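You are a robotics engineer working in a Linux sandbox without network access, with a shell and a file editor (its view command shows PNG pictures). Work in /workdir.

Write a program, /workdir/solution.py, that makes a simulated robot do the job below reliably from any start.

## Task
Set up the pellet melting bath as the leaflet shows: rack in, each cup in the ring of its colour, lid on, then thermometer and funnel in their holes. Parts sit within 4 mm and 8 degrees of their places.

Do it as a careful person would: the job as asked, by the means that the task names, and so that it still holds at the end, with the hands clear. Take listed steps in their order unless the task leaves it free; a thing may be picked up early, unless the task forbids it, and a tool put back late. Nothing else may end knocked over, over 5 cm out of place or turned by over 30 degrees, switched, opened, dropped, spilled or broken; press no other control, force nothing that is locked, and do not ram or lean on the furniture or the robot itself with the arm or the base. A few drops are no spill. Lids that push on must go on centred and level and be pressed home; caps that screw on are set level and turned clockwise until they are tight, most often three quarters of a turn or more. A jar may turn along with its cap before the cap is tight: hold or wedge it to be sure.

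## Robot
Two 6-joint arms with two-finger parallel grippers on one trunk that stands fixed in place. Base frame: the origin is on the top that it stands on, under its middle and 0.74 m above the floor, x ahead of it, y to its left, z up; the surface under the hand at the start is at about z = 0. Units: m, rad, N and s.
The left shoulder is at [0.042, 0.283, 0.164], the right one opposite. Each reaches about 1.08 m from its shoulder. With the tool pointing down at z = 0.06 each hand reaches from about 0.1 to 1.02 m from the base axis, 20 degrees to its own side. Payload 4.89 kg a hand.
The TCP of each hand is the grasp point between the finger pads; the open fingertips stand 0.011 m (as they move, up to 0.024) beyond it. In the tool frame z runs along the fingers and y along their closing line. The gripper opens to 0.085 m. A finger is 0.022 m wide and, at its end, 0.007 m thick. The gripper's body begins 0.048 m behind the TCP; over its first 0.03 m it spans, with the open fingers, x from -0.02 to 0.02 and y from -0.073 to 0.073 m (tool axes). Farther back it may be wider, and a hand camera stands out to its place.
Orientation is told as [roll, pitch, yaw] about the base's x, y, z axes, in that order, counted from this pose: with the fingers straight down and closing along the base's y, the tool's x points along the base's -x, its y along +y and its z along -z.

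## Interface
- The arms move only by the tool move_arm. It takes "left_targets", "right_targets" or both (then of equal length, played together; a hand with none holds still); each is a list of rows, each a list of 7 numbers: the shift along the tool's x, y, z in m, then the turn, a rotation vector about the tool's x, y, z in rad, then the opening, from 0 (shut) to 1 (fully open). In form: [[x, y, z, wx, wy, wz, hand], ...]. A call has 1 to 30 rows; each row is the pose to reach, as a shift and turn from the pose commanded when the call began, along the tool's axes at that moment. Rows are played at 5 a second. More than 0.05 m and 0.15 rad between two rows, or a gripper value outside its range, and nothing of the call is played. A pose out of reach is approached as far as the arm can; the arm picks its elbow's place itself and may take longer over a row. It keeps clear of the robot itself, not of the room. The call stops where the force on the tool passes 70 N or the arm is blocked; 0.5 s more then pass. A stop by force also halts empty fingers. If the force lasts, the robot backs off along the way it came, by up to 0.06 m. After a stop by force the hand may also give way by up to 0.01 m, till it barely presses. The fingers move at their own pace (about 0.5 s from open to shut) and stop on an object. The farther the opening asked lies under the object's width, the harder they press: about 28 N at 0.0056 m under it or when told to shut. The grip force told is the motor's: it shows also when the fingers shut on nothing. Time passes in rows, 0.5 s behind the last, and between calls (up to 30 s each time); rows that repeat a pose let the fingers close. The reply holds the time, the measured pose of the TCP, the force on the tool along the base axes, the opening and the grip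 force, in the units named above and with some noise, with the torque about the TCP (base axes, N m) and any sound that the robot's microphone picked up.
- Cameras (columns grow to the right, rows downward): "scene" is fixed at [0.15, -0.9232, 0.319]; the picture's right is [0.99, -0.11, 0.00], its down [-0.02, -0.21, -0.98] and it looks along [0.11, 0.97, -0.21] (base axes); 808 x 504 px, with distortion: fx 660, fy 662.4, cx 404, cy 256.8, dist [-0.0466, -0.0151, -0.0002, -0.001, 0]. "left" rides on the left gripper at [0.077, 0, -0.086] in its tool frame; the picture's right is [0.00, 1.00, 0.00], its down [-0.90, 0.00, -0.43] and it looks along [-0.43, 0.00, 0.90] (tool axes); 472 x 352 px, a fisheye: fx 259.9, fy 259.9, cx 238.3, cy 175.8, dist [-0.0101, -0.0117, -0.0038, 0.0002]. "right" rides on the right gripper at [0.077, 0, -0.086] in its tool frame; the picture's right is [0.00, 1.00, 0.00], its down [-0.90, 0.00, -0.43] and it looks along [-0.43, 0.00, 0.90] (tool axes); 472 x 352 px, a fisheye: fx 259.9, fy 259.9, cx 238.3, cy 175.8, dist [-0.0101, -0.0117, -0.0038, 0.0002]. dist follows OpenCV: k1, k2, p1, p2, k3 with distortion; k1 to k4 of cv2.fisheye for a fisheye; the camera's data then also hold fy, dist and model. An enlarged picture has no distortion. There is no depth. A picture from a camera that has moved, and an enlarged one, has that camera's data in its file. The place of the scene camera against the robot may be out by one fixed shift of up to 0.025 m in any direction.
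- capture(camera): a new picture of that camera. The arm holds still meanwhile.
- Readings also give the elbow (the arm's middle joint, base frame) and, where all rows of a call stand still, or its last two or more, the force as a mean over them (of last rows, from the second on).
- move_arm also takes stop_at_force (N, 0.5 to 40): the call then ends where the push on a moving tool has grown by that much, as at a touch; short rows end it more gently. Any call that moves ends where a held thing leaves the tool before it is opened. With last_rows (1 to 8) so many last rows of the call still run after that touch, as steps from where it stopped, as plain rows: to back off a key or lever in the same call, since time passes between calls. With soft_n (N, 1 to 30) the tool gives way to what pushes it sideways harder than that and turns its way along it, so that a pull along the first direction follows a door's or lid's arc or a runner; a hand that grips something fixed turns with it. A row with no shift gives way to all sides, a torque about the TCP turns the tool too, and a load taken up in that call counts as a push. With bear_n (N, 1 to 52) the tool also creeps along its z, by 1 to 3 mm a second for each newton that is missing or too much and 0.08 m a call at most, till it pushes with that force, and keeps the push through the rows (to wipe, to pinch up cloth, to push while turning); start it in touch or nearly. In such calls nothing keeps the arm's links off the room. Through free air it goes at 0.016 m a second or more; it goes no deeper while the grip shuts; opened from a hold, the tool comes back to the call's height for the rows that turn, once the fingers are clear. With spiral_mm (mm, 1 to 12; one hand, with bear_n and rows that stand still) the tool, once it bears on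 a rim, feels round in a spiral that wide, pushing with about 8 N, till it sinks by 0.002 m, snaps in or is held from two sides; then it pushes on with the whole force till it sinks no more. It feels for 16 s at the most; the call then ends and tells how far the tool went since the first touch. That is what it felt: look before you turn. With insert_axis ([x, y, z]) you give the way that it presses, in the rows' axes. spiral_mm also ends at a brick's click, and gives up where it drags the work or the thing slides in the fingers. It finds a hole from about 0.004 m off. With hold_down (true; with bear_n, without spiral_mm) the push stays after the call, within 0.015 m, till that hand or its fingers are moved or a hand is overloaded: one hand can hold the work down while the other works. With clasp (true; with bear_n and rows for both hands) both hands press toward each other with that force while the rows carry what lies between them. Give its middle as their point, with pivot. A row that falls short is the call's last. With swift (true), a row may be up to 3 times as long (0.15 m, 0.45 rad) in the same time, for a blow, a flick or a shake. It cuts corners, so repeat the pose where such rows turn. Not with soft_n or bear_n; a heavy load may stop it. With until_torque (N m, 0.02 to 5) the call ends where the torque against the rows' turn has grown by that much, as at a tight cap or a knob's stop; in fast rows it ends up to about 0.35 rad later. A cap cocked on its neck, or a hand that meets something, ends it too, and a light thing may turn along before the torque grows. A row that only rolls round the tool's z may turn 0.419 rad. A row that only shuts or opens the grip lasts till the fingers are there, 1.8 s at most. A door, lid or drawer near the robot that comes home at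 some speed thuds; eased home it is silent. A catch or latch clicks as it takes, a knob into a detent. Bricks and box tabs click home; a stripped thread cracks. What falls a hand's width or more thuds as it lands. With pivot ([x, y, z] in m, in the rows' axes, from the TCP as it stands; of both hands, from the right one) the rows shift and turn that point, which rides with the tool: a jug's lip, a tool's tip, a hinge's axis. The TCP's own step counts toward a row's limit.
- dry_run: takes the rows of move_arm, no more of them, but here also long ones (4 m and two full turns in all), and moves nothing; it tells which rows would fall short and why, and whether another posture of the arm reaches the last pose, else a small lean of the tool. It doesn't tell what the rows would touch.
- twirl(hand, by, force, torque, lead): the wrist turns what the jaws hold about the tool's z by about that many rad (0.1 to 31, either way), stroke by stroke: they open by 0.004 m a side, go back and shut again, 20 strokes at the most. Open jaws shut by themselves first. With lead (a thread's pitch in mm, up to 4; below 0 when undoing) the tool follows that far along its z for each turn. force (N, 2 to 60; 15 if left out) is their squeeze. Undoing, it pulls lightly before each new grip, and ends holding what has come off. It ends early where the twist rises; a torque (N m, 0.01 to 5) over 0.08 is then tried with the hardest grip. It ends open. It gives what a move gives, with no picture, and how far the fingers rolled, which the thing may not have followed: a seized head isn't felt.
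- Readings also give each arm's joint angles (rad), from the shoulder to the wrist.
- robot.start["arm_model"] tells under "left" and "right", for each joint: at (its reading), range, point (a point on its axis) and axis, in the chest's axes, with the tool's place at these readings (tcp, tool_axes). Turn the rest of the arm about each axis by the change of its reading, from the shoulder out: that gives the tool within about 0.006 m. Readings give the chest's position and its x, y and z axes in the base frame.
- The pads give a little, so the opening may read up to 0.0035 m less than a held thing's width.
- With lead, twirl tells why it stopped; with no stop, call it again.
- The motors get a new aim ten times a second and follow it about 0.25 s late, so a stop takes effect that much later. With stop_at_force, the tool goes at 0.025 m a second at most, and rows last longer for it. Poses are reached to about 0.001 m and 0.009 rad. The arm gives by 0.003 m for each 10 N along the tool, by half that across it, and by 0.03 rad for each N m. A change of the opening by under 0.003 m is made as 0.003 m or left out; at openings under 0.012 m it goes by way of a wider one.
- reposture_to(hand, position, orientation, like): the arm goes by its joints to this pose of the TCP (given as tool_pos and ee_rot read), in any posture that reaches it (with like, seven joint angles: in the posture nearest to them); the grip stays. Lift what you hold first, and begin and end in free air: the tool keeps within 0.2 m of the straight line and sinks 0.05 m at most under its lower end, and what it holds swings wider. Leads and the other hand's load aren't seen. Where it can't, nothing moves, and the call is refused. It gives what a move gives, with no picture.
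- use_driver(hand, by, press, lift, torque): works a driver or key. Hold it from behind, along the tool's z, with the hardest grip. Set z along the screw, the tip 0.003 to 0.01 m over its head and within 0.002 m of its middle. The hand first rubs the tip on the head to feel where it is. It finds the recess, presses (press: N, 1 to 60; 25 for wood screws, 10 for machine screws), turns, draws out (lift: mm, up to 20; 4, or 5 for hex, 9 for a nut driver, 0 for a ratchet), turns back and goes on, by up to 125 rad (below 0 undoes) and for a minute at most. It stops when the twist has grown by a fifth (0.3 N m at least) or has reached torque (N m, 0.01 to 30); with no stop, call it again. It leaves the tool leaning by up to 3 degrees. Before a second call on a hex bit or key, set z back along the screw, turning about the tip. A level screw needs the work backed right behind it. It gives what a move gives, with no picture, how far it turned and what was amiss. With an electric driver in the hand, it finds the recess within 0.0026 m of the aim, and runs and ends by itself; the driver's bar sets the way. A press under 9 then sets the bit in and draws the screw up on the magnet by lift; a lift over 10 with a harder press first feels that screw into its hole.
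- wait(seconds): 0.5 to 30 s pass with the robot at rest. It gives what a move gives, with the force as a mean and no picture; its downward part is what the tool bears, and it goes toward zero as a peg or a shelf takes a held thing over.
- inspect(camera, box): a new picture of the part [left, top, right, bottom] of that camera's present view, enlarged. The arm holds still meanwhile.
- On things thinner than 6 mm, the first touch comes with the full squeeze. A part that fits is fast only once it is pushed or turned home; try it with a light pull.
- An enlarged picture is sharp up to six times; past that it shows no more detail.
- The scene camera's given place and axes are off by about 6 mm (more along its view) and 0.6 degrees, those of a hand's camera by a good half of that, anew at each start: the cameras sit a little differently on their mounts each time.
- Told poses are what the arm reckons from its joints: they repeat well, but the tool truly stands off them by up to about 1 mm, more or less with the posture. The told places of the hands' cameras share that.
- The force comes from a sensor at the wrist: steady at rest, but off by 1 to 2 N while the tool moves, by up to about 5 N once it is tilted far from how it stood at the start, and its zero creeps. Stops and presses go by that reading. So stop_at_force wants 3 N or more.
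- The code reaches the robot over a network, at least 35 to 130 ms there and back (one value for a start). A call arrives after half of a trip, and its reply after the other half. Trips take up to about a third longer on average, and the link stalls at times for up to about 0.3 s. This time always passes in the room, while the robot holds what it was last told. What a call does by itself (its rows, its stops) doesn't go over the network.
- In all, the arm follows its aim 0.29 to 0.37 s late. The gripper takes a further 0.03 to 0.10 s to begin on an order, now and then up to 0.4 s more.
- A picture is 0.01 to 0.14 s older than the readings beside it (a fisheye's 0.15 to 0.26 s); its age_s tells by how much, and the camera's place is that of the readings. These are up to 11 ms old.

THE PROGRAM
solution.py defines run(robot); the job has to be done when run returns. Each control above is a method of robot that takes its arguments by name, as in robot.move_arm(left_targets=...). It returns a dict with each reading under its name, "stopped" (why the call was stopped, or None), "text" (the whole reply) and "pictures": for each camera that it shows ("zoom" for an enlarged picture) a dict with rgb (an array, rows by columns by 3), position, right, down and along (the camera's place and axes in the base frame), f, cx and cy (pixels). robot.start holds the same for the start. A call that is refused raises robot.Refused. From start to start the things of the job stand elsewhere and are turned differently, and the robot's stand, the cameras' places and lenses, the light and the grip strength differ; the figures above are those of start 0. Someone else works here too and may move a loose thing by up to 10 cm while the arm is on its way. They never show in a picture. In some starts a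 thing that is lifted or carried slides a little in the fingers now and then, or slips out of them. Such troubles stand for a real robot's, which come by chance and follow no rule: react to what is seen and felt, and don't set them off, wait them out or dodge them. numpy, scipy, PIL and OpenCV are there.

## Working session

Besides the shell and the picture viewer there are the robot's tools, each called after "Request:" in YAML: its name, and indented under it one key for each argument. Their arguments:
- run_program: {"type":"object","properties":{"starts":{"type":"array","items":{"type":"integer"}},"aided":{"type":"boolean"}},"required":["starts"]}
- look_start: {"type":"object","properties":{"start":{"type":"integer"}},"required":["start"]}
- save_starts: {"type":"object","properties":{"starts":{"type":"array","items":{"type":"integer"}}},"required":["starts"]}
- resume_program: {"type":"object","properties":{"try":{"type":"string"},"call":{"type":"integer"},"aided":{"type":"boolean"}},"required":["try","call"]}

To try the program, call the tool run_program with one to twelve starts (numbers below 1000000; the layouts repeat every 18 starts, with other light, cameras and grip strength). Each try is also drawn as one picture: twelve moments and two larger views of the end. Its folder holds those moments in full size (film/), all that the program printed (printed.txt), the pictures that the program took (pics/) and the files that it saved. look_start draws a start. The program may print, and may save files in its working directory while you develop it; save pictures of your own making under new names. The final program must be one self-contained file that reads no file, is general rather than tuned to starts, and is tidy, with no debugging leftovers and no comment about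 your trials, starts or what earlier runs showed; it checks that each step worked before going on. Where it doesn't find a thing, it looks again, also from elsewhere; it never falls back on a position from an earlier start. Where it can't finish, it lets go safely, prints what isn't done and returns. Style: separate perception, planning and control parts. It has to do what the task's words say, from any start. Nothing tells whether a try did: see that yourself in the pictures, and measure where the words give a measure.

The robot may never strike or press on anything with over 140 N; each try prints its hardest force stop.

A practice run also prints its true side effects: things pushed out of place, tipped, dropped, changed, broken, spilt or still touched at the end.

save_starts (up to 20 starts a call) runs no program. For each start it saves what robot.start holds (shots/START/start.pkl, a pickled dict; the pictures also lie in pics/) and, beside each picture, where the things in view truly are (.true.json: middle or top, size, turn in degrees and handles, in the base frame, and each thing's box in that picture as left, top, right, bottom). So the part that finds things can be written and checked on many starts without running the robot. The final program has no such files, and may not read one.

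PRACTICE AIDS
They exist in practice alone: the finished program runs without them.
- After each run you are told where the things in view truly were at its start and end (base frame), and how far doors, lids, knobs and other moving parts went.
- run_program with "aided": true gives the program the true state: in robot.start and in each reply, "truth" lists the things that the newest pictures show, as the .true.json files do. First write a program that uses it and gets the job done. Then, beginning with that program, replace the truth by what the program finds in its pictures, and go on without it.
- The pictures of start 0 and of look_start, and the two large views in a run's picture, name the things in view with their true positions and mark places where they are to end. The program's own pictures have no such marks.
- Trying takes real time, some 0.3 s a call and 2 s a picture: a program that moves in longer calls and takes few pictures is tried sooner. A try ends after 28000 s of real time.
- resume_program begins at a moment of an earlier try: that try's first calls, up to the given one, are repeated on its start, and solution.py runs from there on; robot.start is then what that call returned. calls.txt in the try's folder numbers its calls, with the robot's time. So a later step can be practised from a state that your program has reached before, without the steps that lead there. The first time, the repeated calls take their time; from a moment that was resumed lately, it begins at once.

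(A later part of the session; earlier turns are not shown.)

```bash
cd /workdir; cat src/40_control.py src/50_job.py
```

```text
# ======================================================================================
# Control
# ======================================================================================

class Rig:
    """The two arms, their grippers and their cameras."""

    def __init__(self, robot):
        self.robot, self.readings = robot, robot.start
        self.arms = {hand: ArmModel(robot.start["arm_model"][hand], robot.start["chest position"]) for hand in HANDS}
        self.cameras = {hand: Camera(robot.start["pictures"][hand]) for hand in HANDS}
        self.openings = {hand: FULL_OPENING for hand in HANDS}

    def tool(self, hand):
        return pose_of(self.readings[f"{hand}_tool_pos"], tool_axes(*self.readings[f"{hand}_ee_rot"]))

    def joints(self, hand):
        return np.delete(self.readings[f"{hand}_joint angles"], 2)

    def width(self, hand):
        return self.readings[f"{hand}_gripper_width"]

    def is_at(self, hand, pose, shift, angle):
        gap = pose_gap(self.tool(hand), pose, np.zeros(3))
        return np.linalg.norm(gap[:3]) < shift and np.linalg.norm(gap[3:]) < angle

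    def play(self, hand, poses, **options):
        """One call through the given poses; returns why it stopped early, if it did."""
        back, opening = inverse(self.tool(hand)), min(self.openings[hand] / FULL_OPENING, 1.0)
        rows = [np.r_[(back @ pose)[:3, 3], turn_vector((back @ pose)[:3, :3]), opening].tolist() for pose in poses]
        try:
            self.readings = self.robot.move_arm(**{f"{hand}_targets": rows}, **options)
        except self.robot.Refused as refusal:
            raise Setback(f"a move was refused: {refusal}") from None
        return self.readings["stopped"]

    def follow(self, hand, path, step=0.035):
        """Go along a path, easing in and out, by at most step metres a row."""
        poses = [self.tool(hand), *path]
        gaps = [pose_gap(a, b, np.zeros(3)) for a, b in zip(poses, poses[1:])]
        efforts = np.cumsum([0] + [max(np.linalg.norm(gap[:3]) / step, np.linalg.norm(gap[3:]) / 0.11, 1e-6)
                                   for gap in gaps])
        ends = np.linspace(0, efforts[-1], int(efforts[-1] / 22) + 2)
        for first, last in zip(ends, ends[1:]):
            rows = np.arange(1, int(last - first) + 5)
            speeds = np.minimum(np.minimum(rows, rows[::-1]), 3.5)
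            places = np.interp(first + (last - first) * np.cumsum(speeds) / speeds.sum(), efforts, range(len(poses)))
            cells = np.minimum(places.astype(int), len(path) - 1)
            leg = [blend(poses[i], poses[i + 1], place - i) for i, place in zip(cells, places)]
            stopped = self.play(hand, leg + leg[-1:] * 2)
            if stopped or not self.is_at(hand, leg[-1], 6 * MM, 3 * DEG):
                raise Setback(f"the {hand} arm didn't get through: {stopped or 'it fell short'}")

    def feel(self, hand, target, force, step):
        """Go straight toward a pose until the hand meets something; returns why it stopped, if it did."""
        poses = straight(self.tool(hand), target, step)
        for leg in np.array_split(poses, len(poses) // 30 + 1):
            stopped = self.play(hand, leg, stop_at_force=force)
            if stopped:
                return stopped
        return None

    def press(self, hand, force, rows, **options):
        """Bear straight down with a force for some rows."""
        tool = self.tool(hand)
        return self.play(hand, [tool] * rows, bear_n=force, insert_axis=(-UP @ tool[:3, :3]).tolist(), **options)

    def set_opening(self, hand, opening):
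        self.openings[hand] = float(np.clip(opening, 0, FULL_OPENING))
        self.play(hand, [self.tool(hand)] * 2)

    def grip(self, hand, width):
        self.set_opening(hand, width - 8 * MM)

    def holds(self, hand, width):
        """Is something of about this width between the pads?"""
        return max(width - 6 * MM, 1.2 * MM) < self.width(hand) < width + 3 * MM

    def view(self, hand, picture):
        arms = [solid for side in HANDS for solid in self.arms[side].solids(self.joints(side), side != hand)]
        return View(picture, self.cameras[hand], self.width(hand), Obstacles(arms))

    def wide(self, hand):
        return self.view(hand, self.robot.capture(camera=hand)["pictures"][hand])

    def close(self, hand, points):
        """An enlarged view of some points; a wide one if they fill most of it."""
        box = self.cameras[hand].box_around(self.tool(hand), points)
        return self.view(hand, self.robot.inspect(camera=hand, box=box)["pictures"]["zoom"]) if box else self.wide(hand)


# ======================================================================================
# The job
# ======================================================================================

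# Poses for wide views of the whole table, as (x, y, z, pitch, yaw); a second search uses the second set.
SURVEYS = [
    {"right": [(0.35, -0.40, 0.37, 15, 0), (0.35, -0.14, 0.37, 15, 0)],
     "left": [(0.35, 0.08, 0.37, 15, 0), (0.35, 0.34, 0.37, 15, 0)]},
    {"right": [(0.44, -0.52, 0.39, 15, 0), (0.44, -0.27, 0.39, 18, 0), (0.3, -0.1, 0.37, 0, 0)],
     "left": [(0.44, -0.03, 0.39, 18, 0), (0.44, 0.22, 0.39, 18, 0), (0.42, 0.48, 0.39, 15, 0)]}]
# Views of the bath that show how a camera sits, as (yaw toward the other hand, pitch, distance).
CALIBRATION_VIEWS = [(0, 18, 0.25), (-90, -20, 0.26), (90, -10, 0.31)]
SEARCH_ORDER = ["lid", "rack", "funnel", "thermometer", *sorted(CUPS, key=lambda name: name == "white cup")]
MOST_STEPS = 60


class Job:
    def __init__(self, robot):
        self.rig, self.scene = Rig(robot), Scene()
        self.planner = Planner(self.rig.arms, self.scene)
        self.hand = HANDS[0]
        self.transfer = self.held = None
        self.calibrated = self.sure = False
        self.failed_searches = 0

    # ---- moving and looking

    def skin(self, hand):
        """The points of a hand and of what it holds, in its tool frame."""
        skin = hand_skin(round(max(self.rig.width(hand), self.rig.openings[hand]), 3))
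        loaded = self.held is not None and hand == self.transfer.hand
        return np.vstack([skin, apply(self.held, MODELS[self.transfer.name].skin)]) if loaded else skin

    def move(self, hand, target):
        carried = [self.transfer.name] if self.held is not None else []
        room = self.planner.room(hand, *carried, other_joints=self.rig.joints(other_hand(hand)))
        path = room.route(self.rig.tool(hand), target, self.skin(hand))
        if path is None:
            raise Setback(f"the {hand} hand finds no clear way")
        self.hand = hand
        self.rig.follow(hand, path, 0.025 if carried else 0.04)

    def park(self, hand):
        if not self.rig.is_at(hand, self.planner.parks[hand], 0.01, 5 * DEG):
            self.move(hand, self.planner.parks[hand])

    def travel(self, hand, target, opening=None):
        """Bring a hand to a pose, with the other one out of the way."""
        self.park(other_hand(hand))
        if opening is not None:
            self.rig.openings[hand] = opening
        self.move(hand, target)

    def go_straight(self, hand, *targets, step=0.02):
        poses = [self.rig.tool(hand), *targets]
        self.rig.follow(hand, [pose for a, b in zip(poses, targets) for pose in straight(a, b)], step)

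    def look_at(self, hand, name):
        return self.rig.close(hand, apply(self.scene.poses[name], MODELS[name].skin))

    def check_around(self, view, *without):
        """Make sure that the things in a wide view are still where they were."""
        gone = [name for name in self.scene.poses
                if name not in (*without, "board", "leaflet") and self.scene.is_gone(name, [view])]
        if gone:
            raise Setback(f"something has moved: {', '.join(gone)}")

    # ---- finding the things

    def wide_views(self):
        views = []
        for hand, places in SURVEYS[self.failed_searches % len(SURVEYS)].items():
            for x, y, z, pitch, yaw in places:
                self.travel(hand, pose_of((x, y, z), tool_axes(0, pitch * DEG, yaw * DEG)), FULL_OPENING)
                views += [self.rig.wide(hand),
                          self.rig.close(hand, np.array([(0.12, y - 0.15, 0.03), (0.48, y + 0.15, 0.03)]))]
        return views

    def calibrate_cameras(self, views):
        """Find the bath, and from closer views of it how the cameras sit and see colours."""
        own = {hand: [view for view in views if view.camera is self.rig.cameras[hand]] for hand in HANDS}
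        for hand in HANDS:
            self.rig.cameras[hand].balance([view for view in own[hand] if view.fisheye])
        for view in views:
            view.develop()
        self.find_bath(Search(views))
        self.scene.poses["board"] = self.scene.poses["bath"]
        self.find_leaflet(views)
        for hand in HANDS:
            bath, side = self.scene.poses["bath"], self.planner.arms[hand].side
            for yaw, pitch, distance in CALIBRATION_VIEWS:
                self.travel(hand, self.planner.clear_view(hand, apply(bath, BATH.mark), side * yaw * DEG,
                                                          pitch * DEG, distance), FULL_OPENING)
                own[hand].append(self.look_at(hand, "bath"))
            self.scene.poses["bath"] = calibrate(self.rig.cameras[hand], own[hand], bath)
        self.scene.poses["board"] = fit_pose(BOARD, self.scene.poses["bath"], views, STANDING, 8 * MM)
        self.scene.poses["leaflet"] = fit_pose(LEAFLET, self.scene.poses["leaflet"], views, STANDING, 8 * MM)
        self.calibrated = True

    def find_bath(self, search):
        sighting = search.bath()
        if sighting.score < 0.25:
            self.failed_searches += 1
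            raise Setback("the bath isn't in sight")
        self.scene.relocate("bath", sighting.pose)

    def find_leaflet(self, views):
        behind = apply(self.scene.poses["board"], (0, 0.23, -BOARD_TOP))
        self.scene.poses["leaflet"] = search_standing("leaflet", [v for v in views if v.fisheye], behind, 150).pose

    def study(self, name):
        """Look at a part closely from two sides; True if it is there."""
        model, views = MODELS[name], []
        hand, viewpoints = self.planner.viewpoints(name)
        spot = apply(self.scene.poses[name], model.mark)
        for tool in viewpoints:
            self.travel(hand, tool, FULL_OPENING)
            reach = np.linalg.norm(model.skin - model.mark, axis=1).max()
            views.append(self.rig.close(hand, circle(spot, reach, "plain").points))
        sighting = best_fit(name, views, spot, self.scene.obstacles(name))
        sighting = self.scene.settle(name, sighting, views)
        self.scene.poses[name] = sighting.pose
        return sighting.score > 0.42

    def find_part(self, name, search):
        seated = self.scene.in_a_seat(name, search.views)
        taken = self.scene.taken(name, self.failed_searches % 3 < 2)
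        for sighting in [seated] if seated else search.part(name, self.scene.obstacles(name), taken)[:3]:
            if sighting.score > 0.2:
                near = nearest_views(search.views, apply(sighting.pose, MODELS[name].mark))
                score, self.scene.poses[name] = seated or self.scene.settle(name, sighting, near)
                if seated or score > SURE and is_level(self.scene.poses[name]) or self.study(name):
                    self.scene.judge(name)
                    return
        self.scene.forget(name)

    def survey(self):
        """Look over the whole table, and search for all that isn't where it was believed to be."""
        views = self.wide_views()
        if not self.calibrated:
            self.calibrate_cameras(views)
        search = Search(views)
        if self.scene.is_gone("bath", views):
            self.find_bath(search)
        if self.scene.is_gone("leaflet", views):
            self.find_leaflet(views)
        for name in [name for name in PARTS if name in self.scene.poses and self.scene.is_gone(name, views)]:
            self.scene.forget(name)
        for name in SEARCH_ORDER:
            if name not in self.scene.poses:
                self.find_part(name, search)
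        for name in PARTS:
            if name in self.scene.poses and name not in self.scene.seated:
                self.scene.judge(name)
        missing = [name for name in PARTS if name not in self.scene.poses]
        if missing:
            self.failed_searches += 1
            if self.failed_searches % 3:
                raise Setback(f"not in sight: {', '.join(missing)}")
        self.sure = True

    # ---- picking and placing

    def sight(self, hand, name):
        """Refine a part's pose from where the hand is; returns the view."""
        view = self.look_at(hand, name)
        if not self.scene.track(name, [view]):
            self.scene.forget(name)
            raise Setback(f"the {name} isn't where it should be")
        return view

    def confirm(self, hand, name):
        """See where a part is and whether that is its place, and that nothing near it has moved."""
        view = self.sight(hand, name)
        self.scene.judge(name)
        self.check_around(view if view.fisheye else self.rig.wide(hand), name)

    def approach(self, transfer):
        """Come up to a part with open fingers, watching it; returns the way to it if it still fits."""
        name, hand = transfer.name, transfer.hand
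        hold = inverse(self.scene.poses[name]) @ transfer.pick.tool
        self.travel(hand, transfer.pick.behind, transfer.pick.opening)
        self.confirm(hand, name)
        reach = self.planner.picking(transfer, hold)
        if reach is None or name in self.scene.seated:
            return None
        self.go_straight(hand, reach.behind, shifted(reach.tool, -35 * MM * reach.tool[:3, 2]))
        self.sight(hand, name)
        nearer = self.planner.picking(transfer, hold)
        if nearer is None:
            self.go_straight(hand, reach.behind)
        return nearer

    def pick(self, transfer):
        name, hand, width = transfer.name, transfer.hand, transfer.grasp.width
        reach = self.approach(transfer)
        if reach is None:
            return
        self.go_straight(hand, shifted(reach.tool, -30 * MM * reach.tool[:3, 2]))
        if self.rig.feel(hand, reach.tool, 6, 5 * MM):
            raise Setback(f"the hand met something on its way to the {name}")
        self.rig.grip(hand, width)
        if not self.rig.holds(hand, width):
            raise Setback(f"the fingers missed the {name}")
        self.scene.unseat(name)
        self.transfer, self.held = transfer, inverse(self.rig.tool(hand)) @ self.scene.poses[name]
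        swing_ = 1 if tilt_of(self.scene.poses[name]) < 5 * DEG else 4
        self.go_straight(hand, reach.above, step=0.012)
        self.look_at_load(swing_)

    def check_grip(self):
        if not self.rig.holds(self.hand, self.transfer.grasp.width):
            raise Setback(f"the {self.transfer.name} has left the hand")

    def look_at_load(self, swing_=0.3):
        """See how the part lies in the hand now; returns the view, and whether it was made out there."""
        self.check_grip()
        name, tool = self.transfer.name, self.rig.tool(self.hand)
        self.scene.poses[name] = tool @ self.held
        view = self.look_at(self.hand, name)
        held = self.scene.track_held(name, tool, self.held, view, swing_)
        if held is not None:
            self.held, self.scene.poses[name] = held, tool @ held
        return view, held is not None

    def sight_seat(self, swing_):
        """Measure the held part and what is to carry it, with the one camera."""
        name, support = self.transfer.name, SEATS[self.transfer.name][0]
        view, seen = self.look_at_load(swing_)
        if not seen:
            raise Setback(f"the {name} can't be made out in the hand")
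        if not self.scene.track(support, [view] if view.fisheye else [view, self.look_at(self.hand, support)]):
            raise Setback(f"the {support} isn't where it was")

    def line_up(self, target, height):
        """Bring the held part to a height straight above a target, looking again after each large correction."""
        for _ in range(4):
            reach = self.planner.placing(self.transfer, target, self.held)
            entry, tool = shifted(reach.tool, height * UP), self.rig.tool(self.hand)
            near = self.rig.is_at(self.hand, entry, 1.5 * MM, 1 * DEG)
            self.go_straight(self.hand, shifted(entry, max(0.0, (tool - entry)[2, 3]) * UP), entry)
            if near:
                break
            self.look_at_load()
        return reach

    def lower(self, tool, beyond):
        """Lower the held part until it touches; returns how far above its target it is then."""
        now = self.rig.tool(self.hand)
        self.rig.feel(self.hand, shifted(now, ((tool - now)[2, 3] - beyond) * UP), 6, 2.5 * MM)
        self.check_grip()
        return (self.rig.tool(self.hand) - tool)[2, 3]

    def release(self, reach, target):
        """Let go, draw back and see where the part has come to rest."""
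        name, hand = self.transfer.name, self.transfer.hand
        self.rig.set_opening(hand, reach.opening)
        self.held, self.scene.poses[name] = None, target
        self.go_straight(hand, shifted(self.rig.tool(hand), (reach.behind - reach.tool)[:3, 3]), step=0.02)
        self.rig.set_opening(hand, FULL_OPENING)
        self.confirm(hand, name)

    def seat(self):
        """Put the held part in its place; if it lands beside it, look again and then feel for the way in."""
        name, hand = self.transfer.name, self.transfer.hand
        for attempt in range(4):
            lookout = self.planner.placing(self.transfer, self.scene.goal(name), self.held).above
            self.travel(hand, lookout if MODELS[name].round else shifted(lookout, 0.02 * UP - 0.045 * lookout[:3, 0]))
            self.sight_seat(4 if attempt else 0.3)
            reach = self.line_up(self.scene.goal(name), ENTRIES[name] + 8 * MM)
            height = self.lower(reach.tool, 5 * MM)
            if height > ENTRIES[name] - 5 * MM > 5 * MM and attempt:
                self.rig.press(hand, 10, 3, spiral_mm=4)
                height = self.lower(reach.tool, 5 * MM)
            if height < (3.5 if name == "lid" else 7) * MM:
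                return self.release(reach, self.scene.goal(name))
            self.go_straight(hand, shifted(self.rig.tool(hand), (reach.above - self.rig.tool(hand))[2, 3] * UP))
        raise Setback(f"the {name} doesn't go in")

    def put_down(self, target):
        """Put the held part down at a free place."""
        self.travel(self.transfer.hand, self.planner.placing(self.transfer, target, self.held).above)
        self.look_at_load()
        reach = self.line_up(target, 15 * MM)
        self.lower(reach.tool, 15 * MM)
        self.release(reach, target)

    def advance(self, name):
        """Bring a part, or first a part that is in its way, one transfer nearer to its place."""
        if name not in self.scene.poses:
            raise Setback(f"the {name} hasn't been found")
        blockers = self.scene.blockers(name)
        transfer = self.planner.next_transfer(*((blockers[0], None) if blockers else (name, self.scene.goal(name))))
        self.pick(transfer)
        if self.held is not None and transfer.final:
            self.seat()
        elif self.held is not None:
            self.put_down(transfer.target)

    # ---- setbacks

    def set_aside(self):
        """Put down a part that is still in the hand after a setback."""
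        name = self.transfer.name
        store = [self.scene.poses["board"] @ STORES[name]] if name in STORES else []
        for target in [target for targets in self.planner.stages(name) for target in targets] + store:
            try:
                self.planner.placing(self.transfer, target, self.held)
            except Setback:
                continue
            return self.put_down(target)
        raise Setback(f"there is no place to put the {name} down")

    def back_off(self):
        """Get the working hand out from between the things, with its part if it still has it."""
        hand, tool = self.hand, self.rig.tool(self.hand)
        if self.held is not None and self.rig.holds(hand, self.transfer.grasp.width):
            rise = TRAVEL_HEIGHT + 0.015 - apply(tool, self.skin(hand))[:, 2].min()
            self.rig.feel(hand, shifted(tool, max(rise, 0.01) * UP), 20, 5 * MM)
            return
        if self.held is not None:
            self.scene.forget(self.transfer.name)
            self.held = None
        if self.rig.width(hand) > self.rig.openings[hand] + 1 * MM or self.rig.openings[hand] < 0.01:
            self.rig.set_opening(hand, self.rig.width(hand) + 12 * MM)
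        if tool[2, 3] < 0.16:
            self.rig.feel(hand, shifted(tool, -0.09 * tool[:3, 2]), 20, 5 * MM)

    def step(self):
        """Do the next thing that is needed; False when nothing is left."""
        waiting = [name for name in PARTS if name not in self.scene.seated]
        if self.held is not None:
            self.set_aside()
        elif not self.sure:
            self.survey()
        elif waiting:
            self.advance(waiting[0])
        return bool(waiting)

    def let_go(self):
        """Lower a part that is still in the hand onto what is under it, and open."""
        tool = self.rig.tool(self.hand)
        self.rig.feel(self.hand, shifted(tool, (0.02 - tool[2, 3]) * UP), 5, 3 * MM)
        self.rig.set_opening(self.hand, self.rig.width(self.hand) + 12 * MM)
        self.held = None
        self.back_off()

    def do(self):
        for hand in HANDS:
            tool = self.rig.tool(hand)
            self.go_straight(hand, shifted(tool, max(0.0, 0.42 - tool[2, 3]) * UP), step=0.04)
        for _ in range(MOST_STEPS):
            try:
                if not self.step():
                    break
            except Setback as setback:
                print(f"Setback: {setback}")
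                self.sure = False
                self.back_off()
        if self.held is not None:
            self.let_go()
        for hand in (self.hand, other_hand(self.hand)):
            self.park(hand)
        waiting = [name for name in PARTS if name not in self.scene.seated]
        print(f"Not in place: {', '.join(waiting)}" if waiting else "The bath is set up.")


def run(robot):
    Job(robot).do()
```

```bash
cd /workdir; cat src/20_view.py src/22_search.py
```

```text
# ======================================================================================
# Perception
# ======================================================================================

def pixels_of(picture, local):
    """Where points in a camera's own frame show in its picture."""
    if picture.get("model") == "fisheye":
        radius = np.maximum(np.hypot(local[..., 0], local[..., 1]), 1e-9)
        angle = np.minimum(np.arctan2(radius, local[..., 2]), 1.3)
        scale = angle * np.polyval([*picture["dist"][::-1], 1], angle ** 2) / radius
    else:
        scale = 1 / np.maximum(local[..., 2], 1e-6)
    focal = picture["f"], picture.get("fy", picture["f"])
    return local[..., :2] * scale[..., None] * focal + (picture["cx"], picture["cy"])


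class Camera:
    """A hand's camera and what is learnt about it: how it really sits, and its colour cast."""

    def __init__(self, picture):
        self.lens = picture
        self.mount = np.eye(4)
        self.grey = np.full(3, 128.0)

    def box_around(self, tool, points):
        """A square part of the picture that holds the points; None if it would be most of the picture."""
        pixels = pixels_of(self.lens, apply(inverse(tool @ CAMERA_IN_TOOL @ self.mount), points))
        size = np.array(self.lens["rgb"].shape[1::-1])
        low, high = np.clip(pixels.min(0) - 14, 0, size), np.clip(pixels.max(0) + 14, 0, size)
        side = max(*(high - low), size[0] / 6)
        corner = np.clip((low + high - side) / 2, 0, size - side)
        return [int(v) for v in (*corner, *(corner + side))] if side < 0.85 * size[1] else None

    def balance(self, views):
        """Take the colour of the table, the commonest grey in wide views, as the standard."""
        pixels = np.vstack([cv2.blur(view.picture["rgb"], (5, 5))[view.free > 0] for view in views]).astype(float)
        pixels = pixels[(pixels.max(1) > 35) & (pixels.max(1) < 240)]
        cast = np.ones(3)
        for limit in (0.35, 0.2, 0.12):
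            even = pixels / cast
            grey = pixels[np.ptp(even, axis=1) < limit * even.max(1)]
            cast = np.median(grey / grey.mean(1, keepdims=True), 0)
        self.grey = cast * np.percentile(grey.mean(1), 40)


def paint_share(hsv, paint):
    """How well colours match a paint, from 0 to 1."""
    share = 1.0
    for k, (a, b, c, d) in enumerate(PAINTS[paint]):
        x = hsv[..., k]
        share = share * np.clip(np.minimum((x - a) / (b - a), (d - x) / (d - c)), 0, 1)
    return share


class View:
    """One picture, with the means to look up points of the room in it."""

    def __init__(self, picture, camera, opening, arms):
        self.picture, self.camera, self.opening, self.arms = picture, camera, opening, arms
        axes = np.stack([picture[k] for k in ("right", "down", "along")], 1)
        self.told = pose_of(picture["position"], Rotation.from_matrix(axes).as_matrix())
        self.fisheye = picture.get("model") == "fisheye"
        self.size = picture["rgb"].shape[1::-1]
        self.develop()

    def develop(self):
        """Take out the colour cast; keep colours for edge finding and the paints' shares."""
        raw = cv2.GaussianBlur(self.picture["rgb"].astype(np.float32), (0, 0), 0.7)
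        glare = np.clip((raw.min(2, keepdims=True) - 215) / 30, 0, 1)
        rgb = raw / self.camera.grey.astype(np.float32)
        self.rgb = rgb + glare * (rgb.mean(2, keepdims=True) - rgb)
        hsv = cv2.cvtColor(self.rgb, cv2.COLOR_RGB2HSV)
        hsv[..., 0] -= 360 * (hsv[..., 0] > 300)
        hsv[..., 1] *= hsv[..., 2] / (hsv[..., 2] + 0.04)
        self.shares = np.stack([paint_share(hsv, paint) for paint in PAINTS], 2).astype(np.float32)
        self.free = self.clear_of_fingers()

    def clear_of_fingers(self):
        """The pixels that show the room: not the hand itself, the frame's edge or the lens's dark corners."""
        free = np.zeros(self.size[::-1], np.uint8)
        free[1:-1, 1:-1] = 1
        if self.fisheye:
            rows, columns = np.indices(free.shape)
            free[np.hypot(columns - self.picture["cx"], rows - self.picture["cy"]) > self.picture["f"]] = 0
        tool = self.told @ inverse(CAMERA_IN_TOOL)
        for piece in finger_pieces(self.opening):
            pixels = np.clip(self.project(apply(tool, piece)), -9999, 9999).astype(np.int32)
            cv2.fillConvexPoly(free, cv2.convexHull(pixels), 0)
        return cv2.erode(free, np.ones((5, 5), np.uint8))

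    @property
    def pose(self):
        return self.told @ self.camera.mount

    @property
    def eye(self):
        return self.pose[:3, 3]

    def project(self, points):
        return pixels_of(self.picture, apply(inverse(self.pose), points))

    def cells(self, points):
        """Row and column of the pixel that shows each point."""
        pixels = np.clip(np.rint(self.project(points)), 0, np.subtract(self.size, 1)).astype(int)
        return pixels[..., 1], pixels[..., 0]

    def sees(self, points):
        return self.free[self.cells(points)] > 0

    def colours(self, points):
        pixels = self.project(points).astype(np.float32)
        flat = pixels.reshape(-1, pixels.shape[-2], 2)
        found = cv2.remap(self.rgb, flat, None, cv2.INTER_CUBIC, borderMode=cv2.BORDER_REPLICATE)
        return found.reshape(*pixels.shape[:-1], 3)

    def pixel_size(self, point):
        return float(np.linalg.norm(point - self.eye)) / self.picture["f"]


def colour_step(a, b):
    """How much two colours differ, relative to their brightness; hue counts double."""
    change = a - b
    grey = change.mean(-1, keepdims=True)
    size = np.sqrt(grey[..., 0] ** 2 + 4 * ((change - grey) ** 2).mean(-1))
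    return size / (0.25 + 0.375 * (a + b).mean(-1))


def edge_evidence(step, inside, outside, paint):
    """From 0 to 1: is there an edge, and does the right paint end at it?"""
    match = 0.12 + 0.88 * inside * (1 - EXCLUSIVE[paint] * outside)
    return step ** 2 / (step ** 2 + 0.1 ** 2) * match


def seen_outline(model, pose, view):
    """A model's outline in the base frame; outward is square to the edge and to the sight line."""
    local = model.outline(apply(inverse(pose), view.eye))
    points, along = apply(pose, local.points), local.along @ pose[:3, :3].T
    across = unit(np.cross(along, points - view.eye))
    side = np.sign(np.sum(across * (local.outward @ pose[:3, :3].T), 1))
    return Outline(points, along, across * side[:, None], local.paint)


def edge_profiles(view, outline, count, step):
    """Slope of the colour and evidence of an edge at count steps to both sides of an outline."""
    pixel = view.pixel_size(outline.points.mean(0))
    gap = int(np.clip(round(1.5 * pixel / step), 1, 3))
    offsets = np.arange(-count - 2 * gap, count + 2 * gap + 1) * step
    samples = outline.points[:, None] + offsets[:, None] * outline.outward[:, None]
    colours = sum(view.colours(samples + k * pixel * outline.along[:, None]) for k in (-1.5, 0, 1.5)) / 3
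    shares = view.shares[(*view.cells(samples), outline.paint[:, None])]

    def near(values, shift):
        return values[:, 2 * gap + shift:len(offsets) - 2 * gap + shift]

    slope = np.linalg.norm(near(colours, 1) - near(colours, -1), axis=-1)
    inside = np.maximum(near(shares, -gap), near(shares, -2 * gap))
    return slope, edge_evidence(colour_step(near(colours, -gap), near(colours, gap)), inside,
                                near(shares, 2 * gap), outline.paint[:, None])


def find_edges(view, outline, reach):
    """Search across an outline for its edges: how far out each lies, and its evidence."""
    step = max(0.5 * view.pixel_size(outline.points.mean(0)), reach / 16)
    count = max(round(reach / step), 3)
    slope, evidence = edge_profiles(view, outline, count, step)
    stem = outline.paint == PAINT_INDEX["steel"]
    if stem.any():
        # The shiny stem has streaks, so an edge of it counts only together with the opposite one.
        opposite = subset(outline._replace(points=outline.points - STEM_WIDTH * outline.outward), stem)
        far_slope, far_evidence = edge_profiles(view, opposite, count, step)
        slope[stem], evidence[stem] = np.sqrt(slope[stem] * far_slope), np.sqrt(evidence[stem] * far_evidence)
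    evidence[:, [0, -1]] = 0
    evidence[:, 1:-1] *= (slope[:, 1:-1] >= slope[:, :-2]) & (slope[:, 1:-1] > slope[:, 2:])
    places = np.arange(-count, count + 1)
    merit = evidence * (0.5 + 0.5 * slope / (slope.max(1, keepdims=True) + 1e-9))
    best = np.clip(np.argmax(merit * np.exp(-0.7 * (places / count) ** 2), 1), 1, 2 * count - 1)
    rows = np.arange(len(best))
    before, peak, after = (slope[rows, best + k] for k in (-1, 0, 1))
    fraction = np.clip(0.5 * (after - before) / np.maximum(2 * peak - before - after, 1e-9), -0.5, 0.5)
    return (places[best] + fraction) * step, evidence[rows, best]


def visible_outline(model, pose, view, others=None):
    outline = seen_outline(model, pose, view)
    outline = subset(outline, view.sees(outline.points))
    for obstacles in (others, view.arms):
        if obstacles and len(outline.points):
            outline = subset(outline, ~obstacles.hide(outline.points, view.eye))
    return outline


def lever_rows(outline, about):
    return np.hstack([outline.outward, np.cross(outline.points - about, outline.outward)])


def edge_weights(view, outline, evidence):
    """Neighbouring edges share their errors, so a picture counts as a limited number of them."""
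    error = 0.3 * view.pixel_size(outline.points.mean(0)) + 0.1 * MM
    return evidence / error ** 2 * min(1.0, 40 / len(evidence))


def solve_robustly(rows, offsets, weights, scale, prior, pull):
    """Least squares that discounts stray edges; the prior draws the answer toward pull."""
    answer = np.zeros(rows.shape[1])
    for _ in range(4):
        trust = weights / (1 + ((offsets - rows @ answer) / scale) ** 2) ** 2
        answer = np.linalg.solve(rows.T @ (rows * trust[:, None]) + prior,
                                 rows.T @ (trust * offsets) + prior @ pull)
    return answer


def doubt(shift, turn_, axes=np.eye(3)):
    """A prior from the spreads of a pose along and about some axes, in millimetres and degrees."""
    prior = np.zeros((6, 6))
    for part, spread in ((slice(0, 3), np.multiply(shift, MM)), (slice(3, 6), np.multiply(turn_, DEG))):
        prior[part, part] = axes @ np.diag(np.ones(3) / spread ** 2) @ axes.T
    return prior


def pose_gap(pose, wanted, centre):
    """Shift of a thing's point and turn that take it from pose to wanted."""
    return np.r_[apply(wanted, centre) - apply(pose, centre), turn_vector(wanted[:3, :3] @ pose[:3, :3].T)]


def stepped(pose, step, centre):
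    return shifted(turned(pose, step[3:6], apply(pose, centre)), step[:3])


def fit_pose(model, start, views, prior, reach, others=None, expected=None):
    """Lay a model on the pictures' edges, searching ever nearer to its outline."""
    pose, expected = start, start if expected is None else expected
    finest = max(0.8 * MM, 1.5 * min(view.pixel_size(start[:3, 3]) for view in views))
    for reach in np.r_[np.geomspace(max(reach, finest), finest, 7), finest]:
        equations = []
        for view in views:
            outline = visible_outline(model, pose, view, others)
            if len(outline.points) >= 8:
                offsets, evidence = find_edges(view, outline, reach)
                equations.append((lever_rows(outline, apply(pose, model.mark)), offsets,
                                  edge_weights(view, outline, evidence)))
        if not equations:
            break
        step = solve_robustly(*map(np.concatenate, zip(*equations)), reach, prior,
                              pose_gap(pose, expected, model.mark))
        pose = stepped(pose, step, model.mark)
    return pose


def graininess(view, pose, height, others):
    """From 0 to 1: how much a cup's end at that height looks like pellets. None if the view doesn't tell."""
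    centre, outward = apply(pose, height * UP), pose[:3, 2] * (1 if height else -1)
    if (unit(view.eye - centre) @ outward < 0.4 or view.pixel_size(centre) > 1.1 * MM or not view.sees(centre)
            or any(obstacles.hide(centre[None], view.eye)[0] for obstacles in (others, view.arms) if obstacles)):
        return None
    grey = view.colours(apply(pose, grid_of(span(10, 0.7), span(10, 0.7), [height])[:, :, 0])).mean(2)
    bumps = cv2.GaussianBlur(grey, (0, 0), 0.8) - cv2.GaussianBlur(grey, (0, 0), 3)
    return float(np.clip(np.median(np.abs(bumps)) / (0.1 + grey.mean()) / 0.04, 0, 1))


def filling_match(pose, views, others):
    """From 0.5 to 1: pellets should show at a cup's top, and none at its foot."""
    tops, feet = ([grain for grain in (graininess(view, pose, height, others) for view in views) if grain is not None]
                  for height in (60 * MM, 0))
    return 1 - 0.5 * max(1 - max(tops, default=1), min(feet, default=0))


def agreement(model, pose, views, others=None):
    """From 0 to 1: how much of the model's outline the pictures bear out. None if it isn't in view."""
    total = count = 0
    for view in views:
        outline = visible_outline(model, pose, view, others)
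        if len(outline.points) >= 8:
            slack = 0.5 * MM + view.pixel_size(pose[:3, 3])
            offsets, evidence = find_edges(view, outline, 1.5 * slack)
            total += np.sum(evidence * np.exp(-0.5 * (offsets / slack) ** 2))
            count += max(len(offsets), 30)
    return total / count * (filling_match(pose, views, others) if model.filled else 1) if count else None


def calibrate(camera, views, bath):
    """Find how a camera sits on its hand from views of the bath; returns the bath's pose."""
    prior = np.zeros((12, 12))
    prior[:6, :6], prior[6:, 6:] = doubt((20, 20, 1), (0.2, 0.2, 10)), doubt((3, 3, 4), 0.3)
    expected = level_pose((*bath[:2, 3], BOARD_TOP), yaw_of(bath))
    for reach in np.array([12, 9, 7, 5, 4, 3, 2, 1.5, 1.2, 1.2]) * MM:
        equations = []
        for view in views:
            outline = visible_outline(BATH, bath, view)
            if reach > 3.5 * MM:
                outline = subset(outline, outline.paint == PAINT_INDEX["green"])
            if len(outline.points) >= 8:
                offsets, evidence = find_edges(view, outline, reach)
                moved = lever_rows(outline, view.eye).reshape(-1, 2, 3) @ view.pose[:3, :3]
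                equations.append((np.hstack([lever_rows(outline, apply(bath, BATH.mark)), -moved.reshape(-1, 6)]),
                                  offsets, edge_weights(view, outline, evidence)))
        pull = np.r_[pose_gap(bath, expected, BATH.mark), -camera.mount[:3, 3], -turn_vector(camera.mount[:3, :3])]
        step = solve_robustly(*map(np.concatenate, zip(*equations)), reach, prior, pull)
        bath = stepped(bath, step, BATH.mark)
        camera.mount = camera.mount @ pose_of(step[6:9], turn(step[9:]))
    return bath


class PaintMap:
    """How strongly wide views agree on each paint at each point above the table."""

    STEP = 5 * MM

    def __init__(self, views):
        self.points = grid_of(np.arange(0.04, 0.66, self.STEP), np.arange(-0.72, 0.56, self.STEP),
                              np.arange(0.015, 0.125, 0.01))
        total, weights = 0, 0
        for view in views:
            cells = view.cells(self.points)
            steepness = -unit(self.points - view.eye)[..., 2]
            weight = (view.free[cells] * steepness ** 4).astype(np.float32)[..., None]
            total, weights = total + weight * view.shares[cells], weights + weight
        self.shares = total / (weights + 0.15)

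    def share(self, paint, point):
        near = np.linalg.norm(self.points - point, axis=-1) < 15 * MM
        return float(self.shares[near][:, PAINT_INDEX[paint]].mean()) if near.any() else 0.0

    def spots(self, model, others, count):
        """The likeliest places of a model's mark, outside of known solids."""
        share = self.shares[..., PAINT_INDEX[model.paint]] ** 2
        size = model.mark_radius / self.STEP
        strength = (ndimage.gaussian_filter(share, (0.5 * size, 0.5 * size, 0.7))
                    - 0.8 * ndimage.gaussian_filter(share, (1.3 * size, 1.3 * size, 0.7)))
        peaks = (strength == ndimage.maximum_filter(strength, (5, 5, 5))) & (strength > 0.015)
        points = self.points[peaks][np.argsort(-strength[peaks])]
        chosen = []
        for point in points:
            if (len(chosen) < count and others.clearances(point)[0] > 0.2 * model.mark_radius
                    and all(np.linalg.norm((point - p) * (1, 1, 0.4)) > 0.015 for p in chosen)):
                chosen.append(point)
        return chosen


def cup_spots(views):
    """Where wide views show a circle as wide and as high as a standing cup's rim, the clearest first."""
    step = 1.5 * MM
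    points = grid_of(np.arange(0.04, 0.66, step), np.arange(-0.72, 0.56, step), [0.066])[:, :, 0]
    total, weights = 0, 0.15
    for view in views:
        colours = view.colours(points)
        dx, dy = (cv2.Sobel(colours, -1, *order) / (0.25 + colours.mean(2, keepdims=True)) for order in ((0, 1), (1, 0)))
        bearing = np.stack([(dx * dx - dy * dy).sum(2), 2 * (dx * dy).sum(2)]) / ((dx * dx + dy * dy).sum(2) + 0.4)
        weight = view.sees(points) * unit(view.eye - points)[..., 2] ** 4
        total, weights = total + weight * bearing, weights + weight
    x, y = np.mgrid[-16:17, -16:17] * step
    ring, angle = np.exp(-0.5 * ((np.hypot(x, y) - 18.5 * MM) / step) ** 2), 2 * np.arctan2(y, x)
    strength = sum(cv2.filter2D(layer / weights, -1, ring * wave(angle) / ring.sum())
                   for layer, wave in zip(total, (np.cos, np.sin)))
    peaks = (strength == ndimage.maximum_filter(strength, 17)) & (strength > 0.12)
    return points[peaks][np.argsort(-strength[peaks])] - 25 * MM * UP


def directions(tilts, step):
    """Axes for a round thing at the given tilts from upright, about step degrees apart."""
    found = []
    for tilt in np.multiply(tilts, DEG):
        count = max(1, round(360 * np.sin(tilt) / step))
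        found += [turn(tilt * heading(k * 2 * np.pi / count)) for k in range(count)]
    return found


def yaws(first, last, step):
    return [turn(angle * DEG * UP) for angle in np.arange(first, last, step)]


ATTITUDES = {"bath": yaws(-180, 0, 4), "leaflet": yaws(-120, -59, 3), "rack": yaws(0, 360, 4), "lid": yaws(0, 360, 4),
             "thermometer": directions((0, 17, 35, 53, 70, 85, 100), 15),
             "funnel": directions((0, 25, 50, 72, 90), 20),
             **{name: directions((0, 30, 60, 90), 25) for name in CUPS}}


def nearest_views(views, point, count=3):
    """The views that show a point best."""
    showing = [view for view in views if view.sees(point)]
    return sorted(showing, key=lambda view: view.pixel_size(point) / unit(view.eye - point)[2] ** 2)[:count]


def rough_poses(model, views, spot, attitudes, shifts, margin, count=3):
    """Try a model at each attitude and shift of its mark from a spot; the best (score, pose) first."""
    tried = []
    for axes in attitudes:
        pose = pose_of(spot - axes @ model.mark, axes)
        total = seen = 1e-9
        for view in views:
            outline = seen_outline(model, pose, view)
            outline = subset(outline, slice(None, None, 1 + len(outline.points) // 70))
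            points = outline.points + shifts[:, None]
            inner, outer = (view.cells(points + s * margin * outline.outward) for s in (-1, 1))
            evidence = edge_evidence(colour_step(view.rgb[inner], view.rgb[outer]),
                                     view.shares[(*inner, outline.paint)], view.shares[(*outer, outline.paint)],
                                     outline.paint)
            weight = view.free[outer] * np.where(outline.paint == PAINT_INDEX["steel"], 0.3, 1.0)
            total, seen = total + (evidence * weight).sum(1), seen + weight.sum(1) + 5
        scores = total / seen
        tried.append((float(np.max(scores)), shifted(pose, shifts[np.argmax(scores)])))
    return sorted(tried, key=lambda entry: -entry[0])[:count]


def overlap(model, pose, others):
    """How deep a thing at this pose would be in the table or in other things; below 0 it floats."""
    core = np.linspace(0, model.skin[:, 2].max(), 12)[:, None] * UP
    radii = -model.body.distances(core).min(0)
    return max(-others.clearances(apply(pose, model.skin)).min(), (radii - others.clearances(apply(pose, core))).max())


Sighting = namedtuple("Sighting", "score pose")
NEARBY = grid_of(span(8, 4), span(8, 4), span(16, 8)).reshape(-1, 3)
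LOOSE = doubt(15, 12)
SURE, LIKELY = 0.58, 0.38


def best_fit(name, views, spot, others, attitudes=None):
    """The pose near a spot that explains the pictures best."""
    model = MODELS[name]
    found = []
    for _, pose in rough_poses(model, views, spot, attitudes or ATTITUDES[name], NEARBY, 2.5 * MM):
        pose = fit_pose(model, pose, views, LOOSE, 5 * MM, others)
        penalty = 30 * max(0.0, overlap(model, pose, others) - 5 * MM)
        found.append(Sighting((agreement(model, pose, views, others) or 0) - penalty, pose))
    return max(found, key=lambda sighting: sighting.score)


def search_standing(name, views, spot, reach):
    """A large thing that stands level, within reach millimetres of a spot."""
    model = MODELS[name]
    shifts = grid_of(span(reach, 7), span(reach, 7), [0]).reshape(-1, 3)
    found = []
    for _, pose in rough_poses(model, views, spot, ATTITUDES[name], shifts, 5 * MM):
        pose = fit_pose(model, pose, views, doubt((30, 30, 0.3), (0.05, 0.05, 10)), 10 * MM)
        found.append(Sighting(agreement(model, pose, views) or 0, pose))
    return max(found, key=lambda sighting: sighting.score)


class Search:
    """Looks for things anywhere in a set of wide views."""

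    def __init__(self, views):
        self.views, self.paints = views, PaintMap([view for view in views if view.fisheye])
        self.rims = cup_spots(views)

    def bath(self):
        spots = self.paints.spots(BATH, Obstacles([TABLE]), 2)
        found = [search_standing("bath", nearest_views(self.views, spot) or self.views,
                                 np.r_[spot[:2], BOARD_TOP] + BATH.mark, 63) for spot in spots]
        return max(found, key=lambda sighting: sighting.score, default=Sighting(0, None))

    def part(self, name, others, taken):
        """Where a part may be outside of the space that is taken, the likeliest first."""
        model = MODELS[name]
        trials = [(spot, ATTITUDES[name]) for spot in self.paints.spots(model, taken, 6)]
        if name in CUPS:
            paint = model.lathe.paints[0]
            trials = [(spot, [np.eye(3)]) for spot in self.rims
                      if taken.clearances(spot)[0] > 12 * MM and self.paints.share(paint, spot) > 0.2][:6] + trials
        found = []
        for spot, attitudes in trials:
            near = nearest_views(self.views, spot)
            if near and all(np.linalg.norm(apply(s.pose, model.mark) - spot) > 0.02 or s.score < 0.4 for s in found):
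                found.append(best_fit(name, near, spot, others, attitudes))
                if found[-1].score > SURE:
                    break
        return sorted(found, key=lambda sighting: -sighting.score)
```

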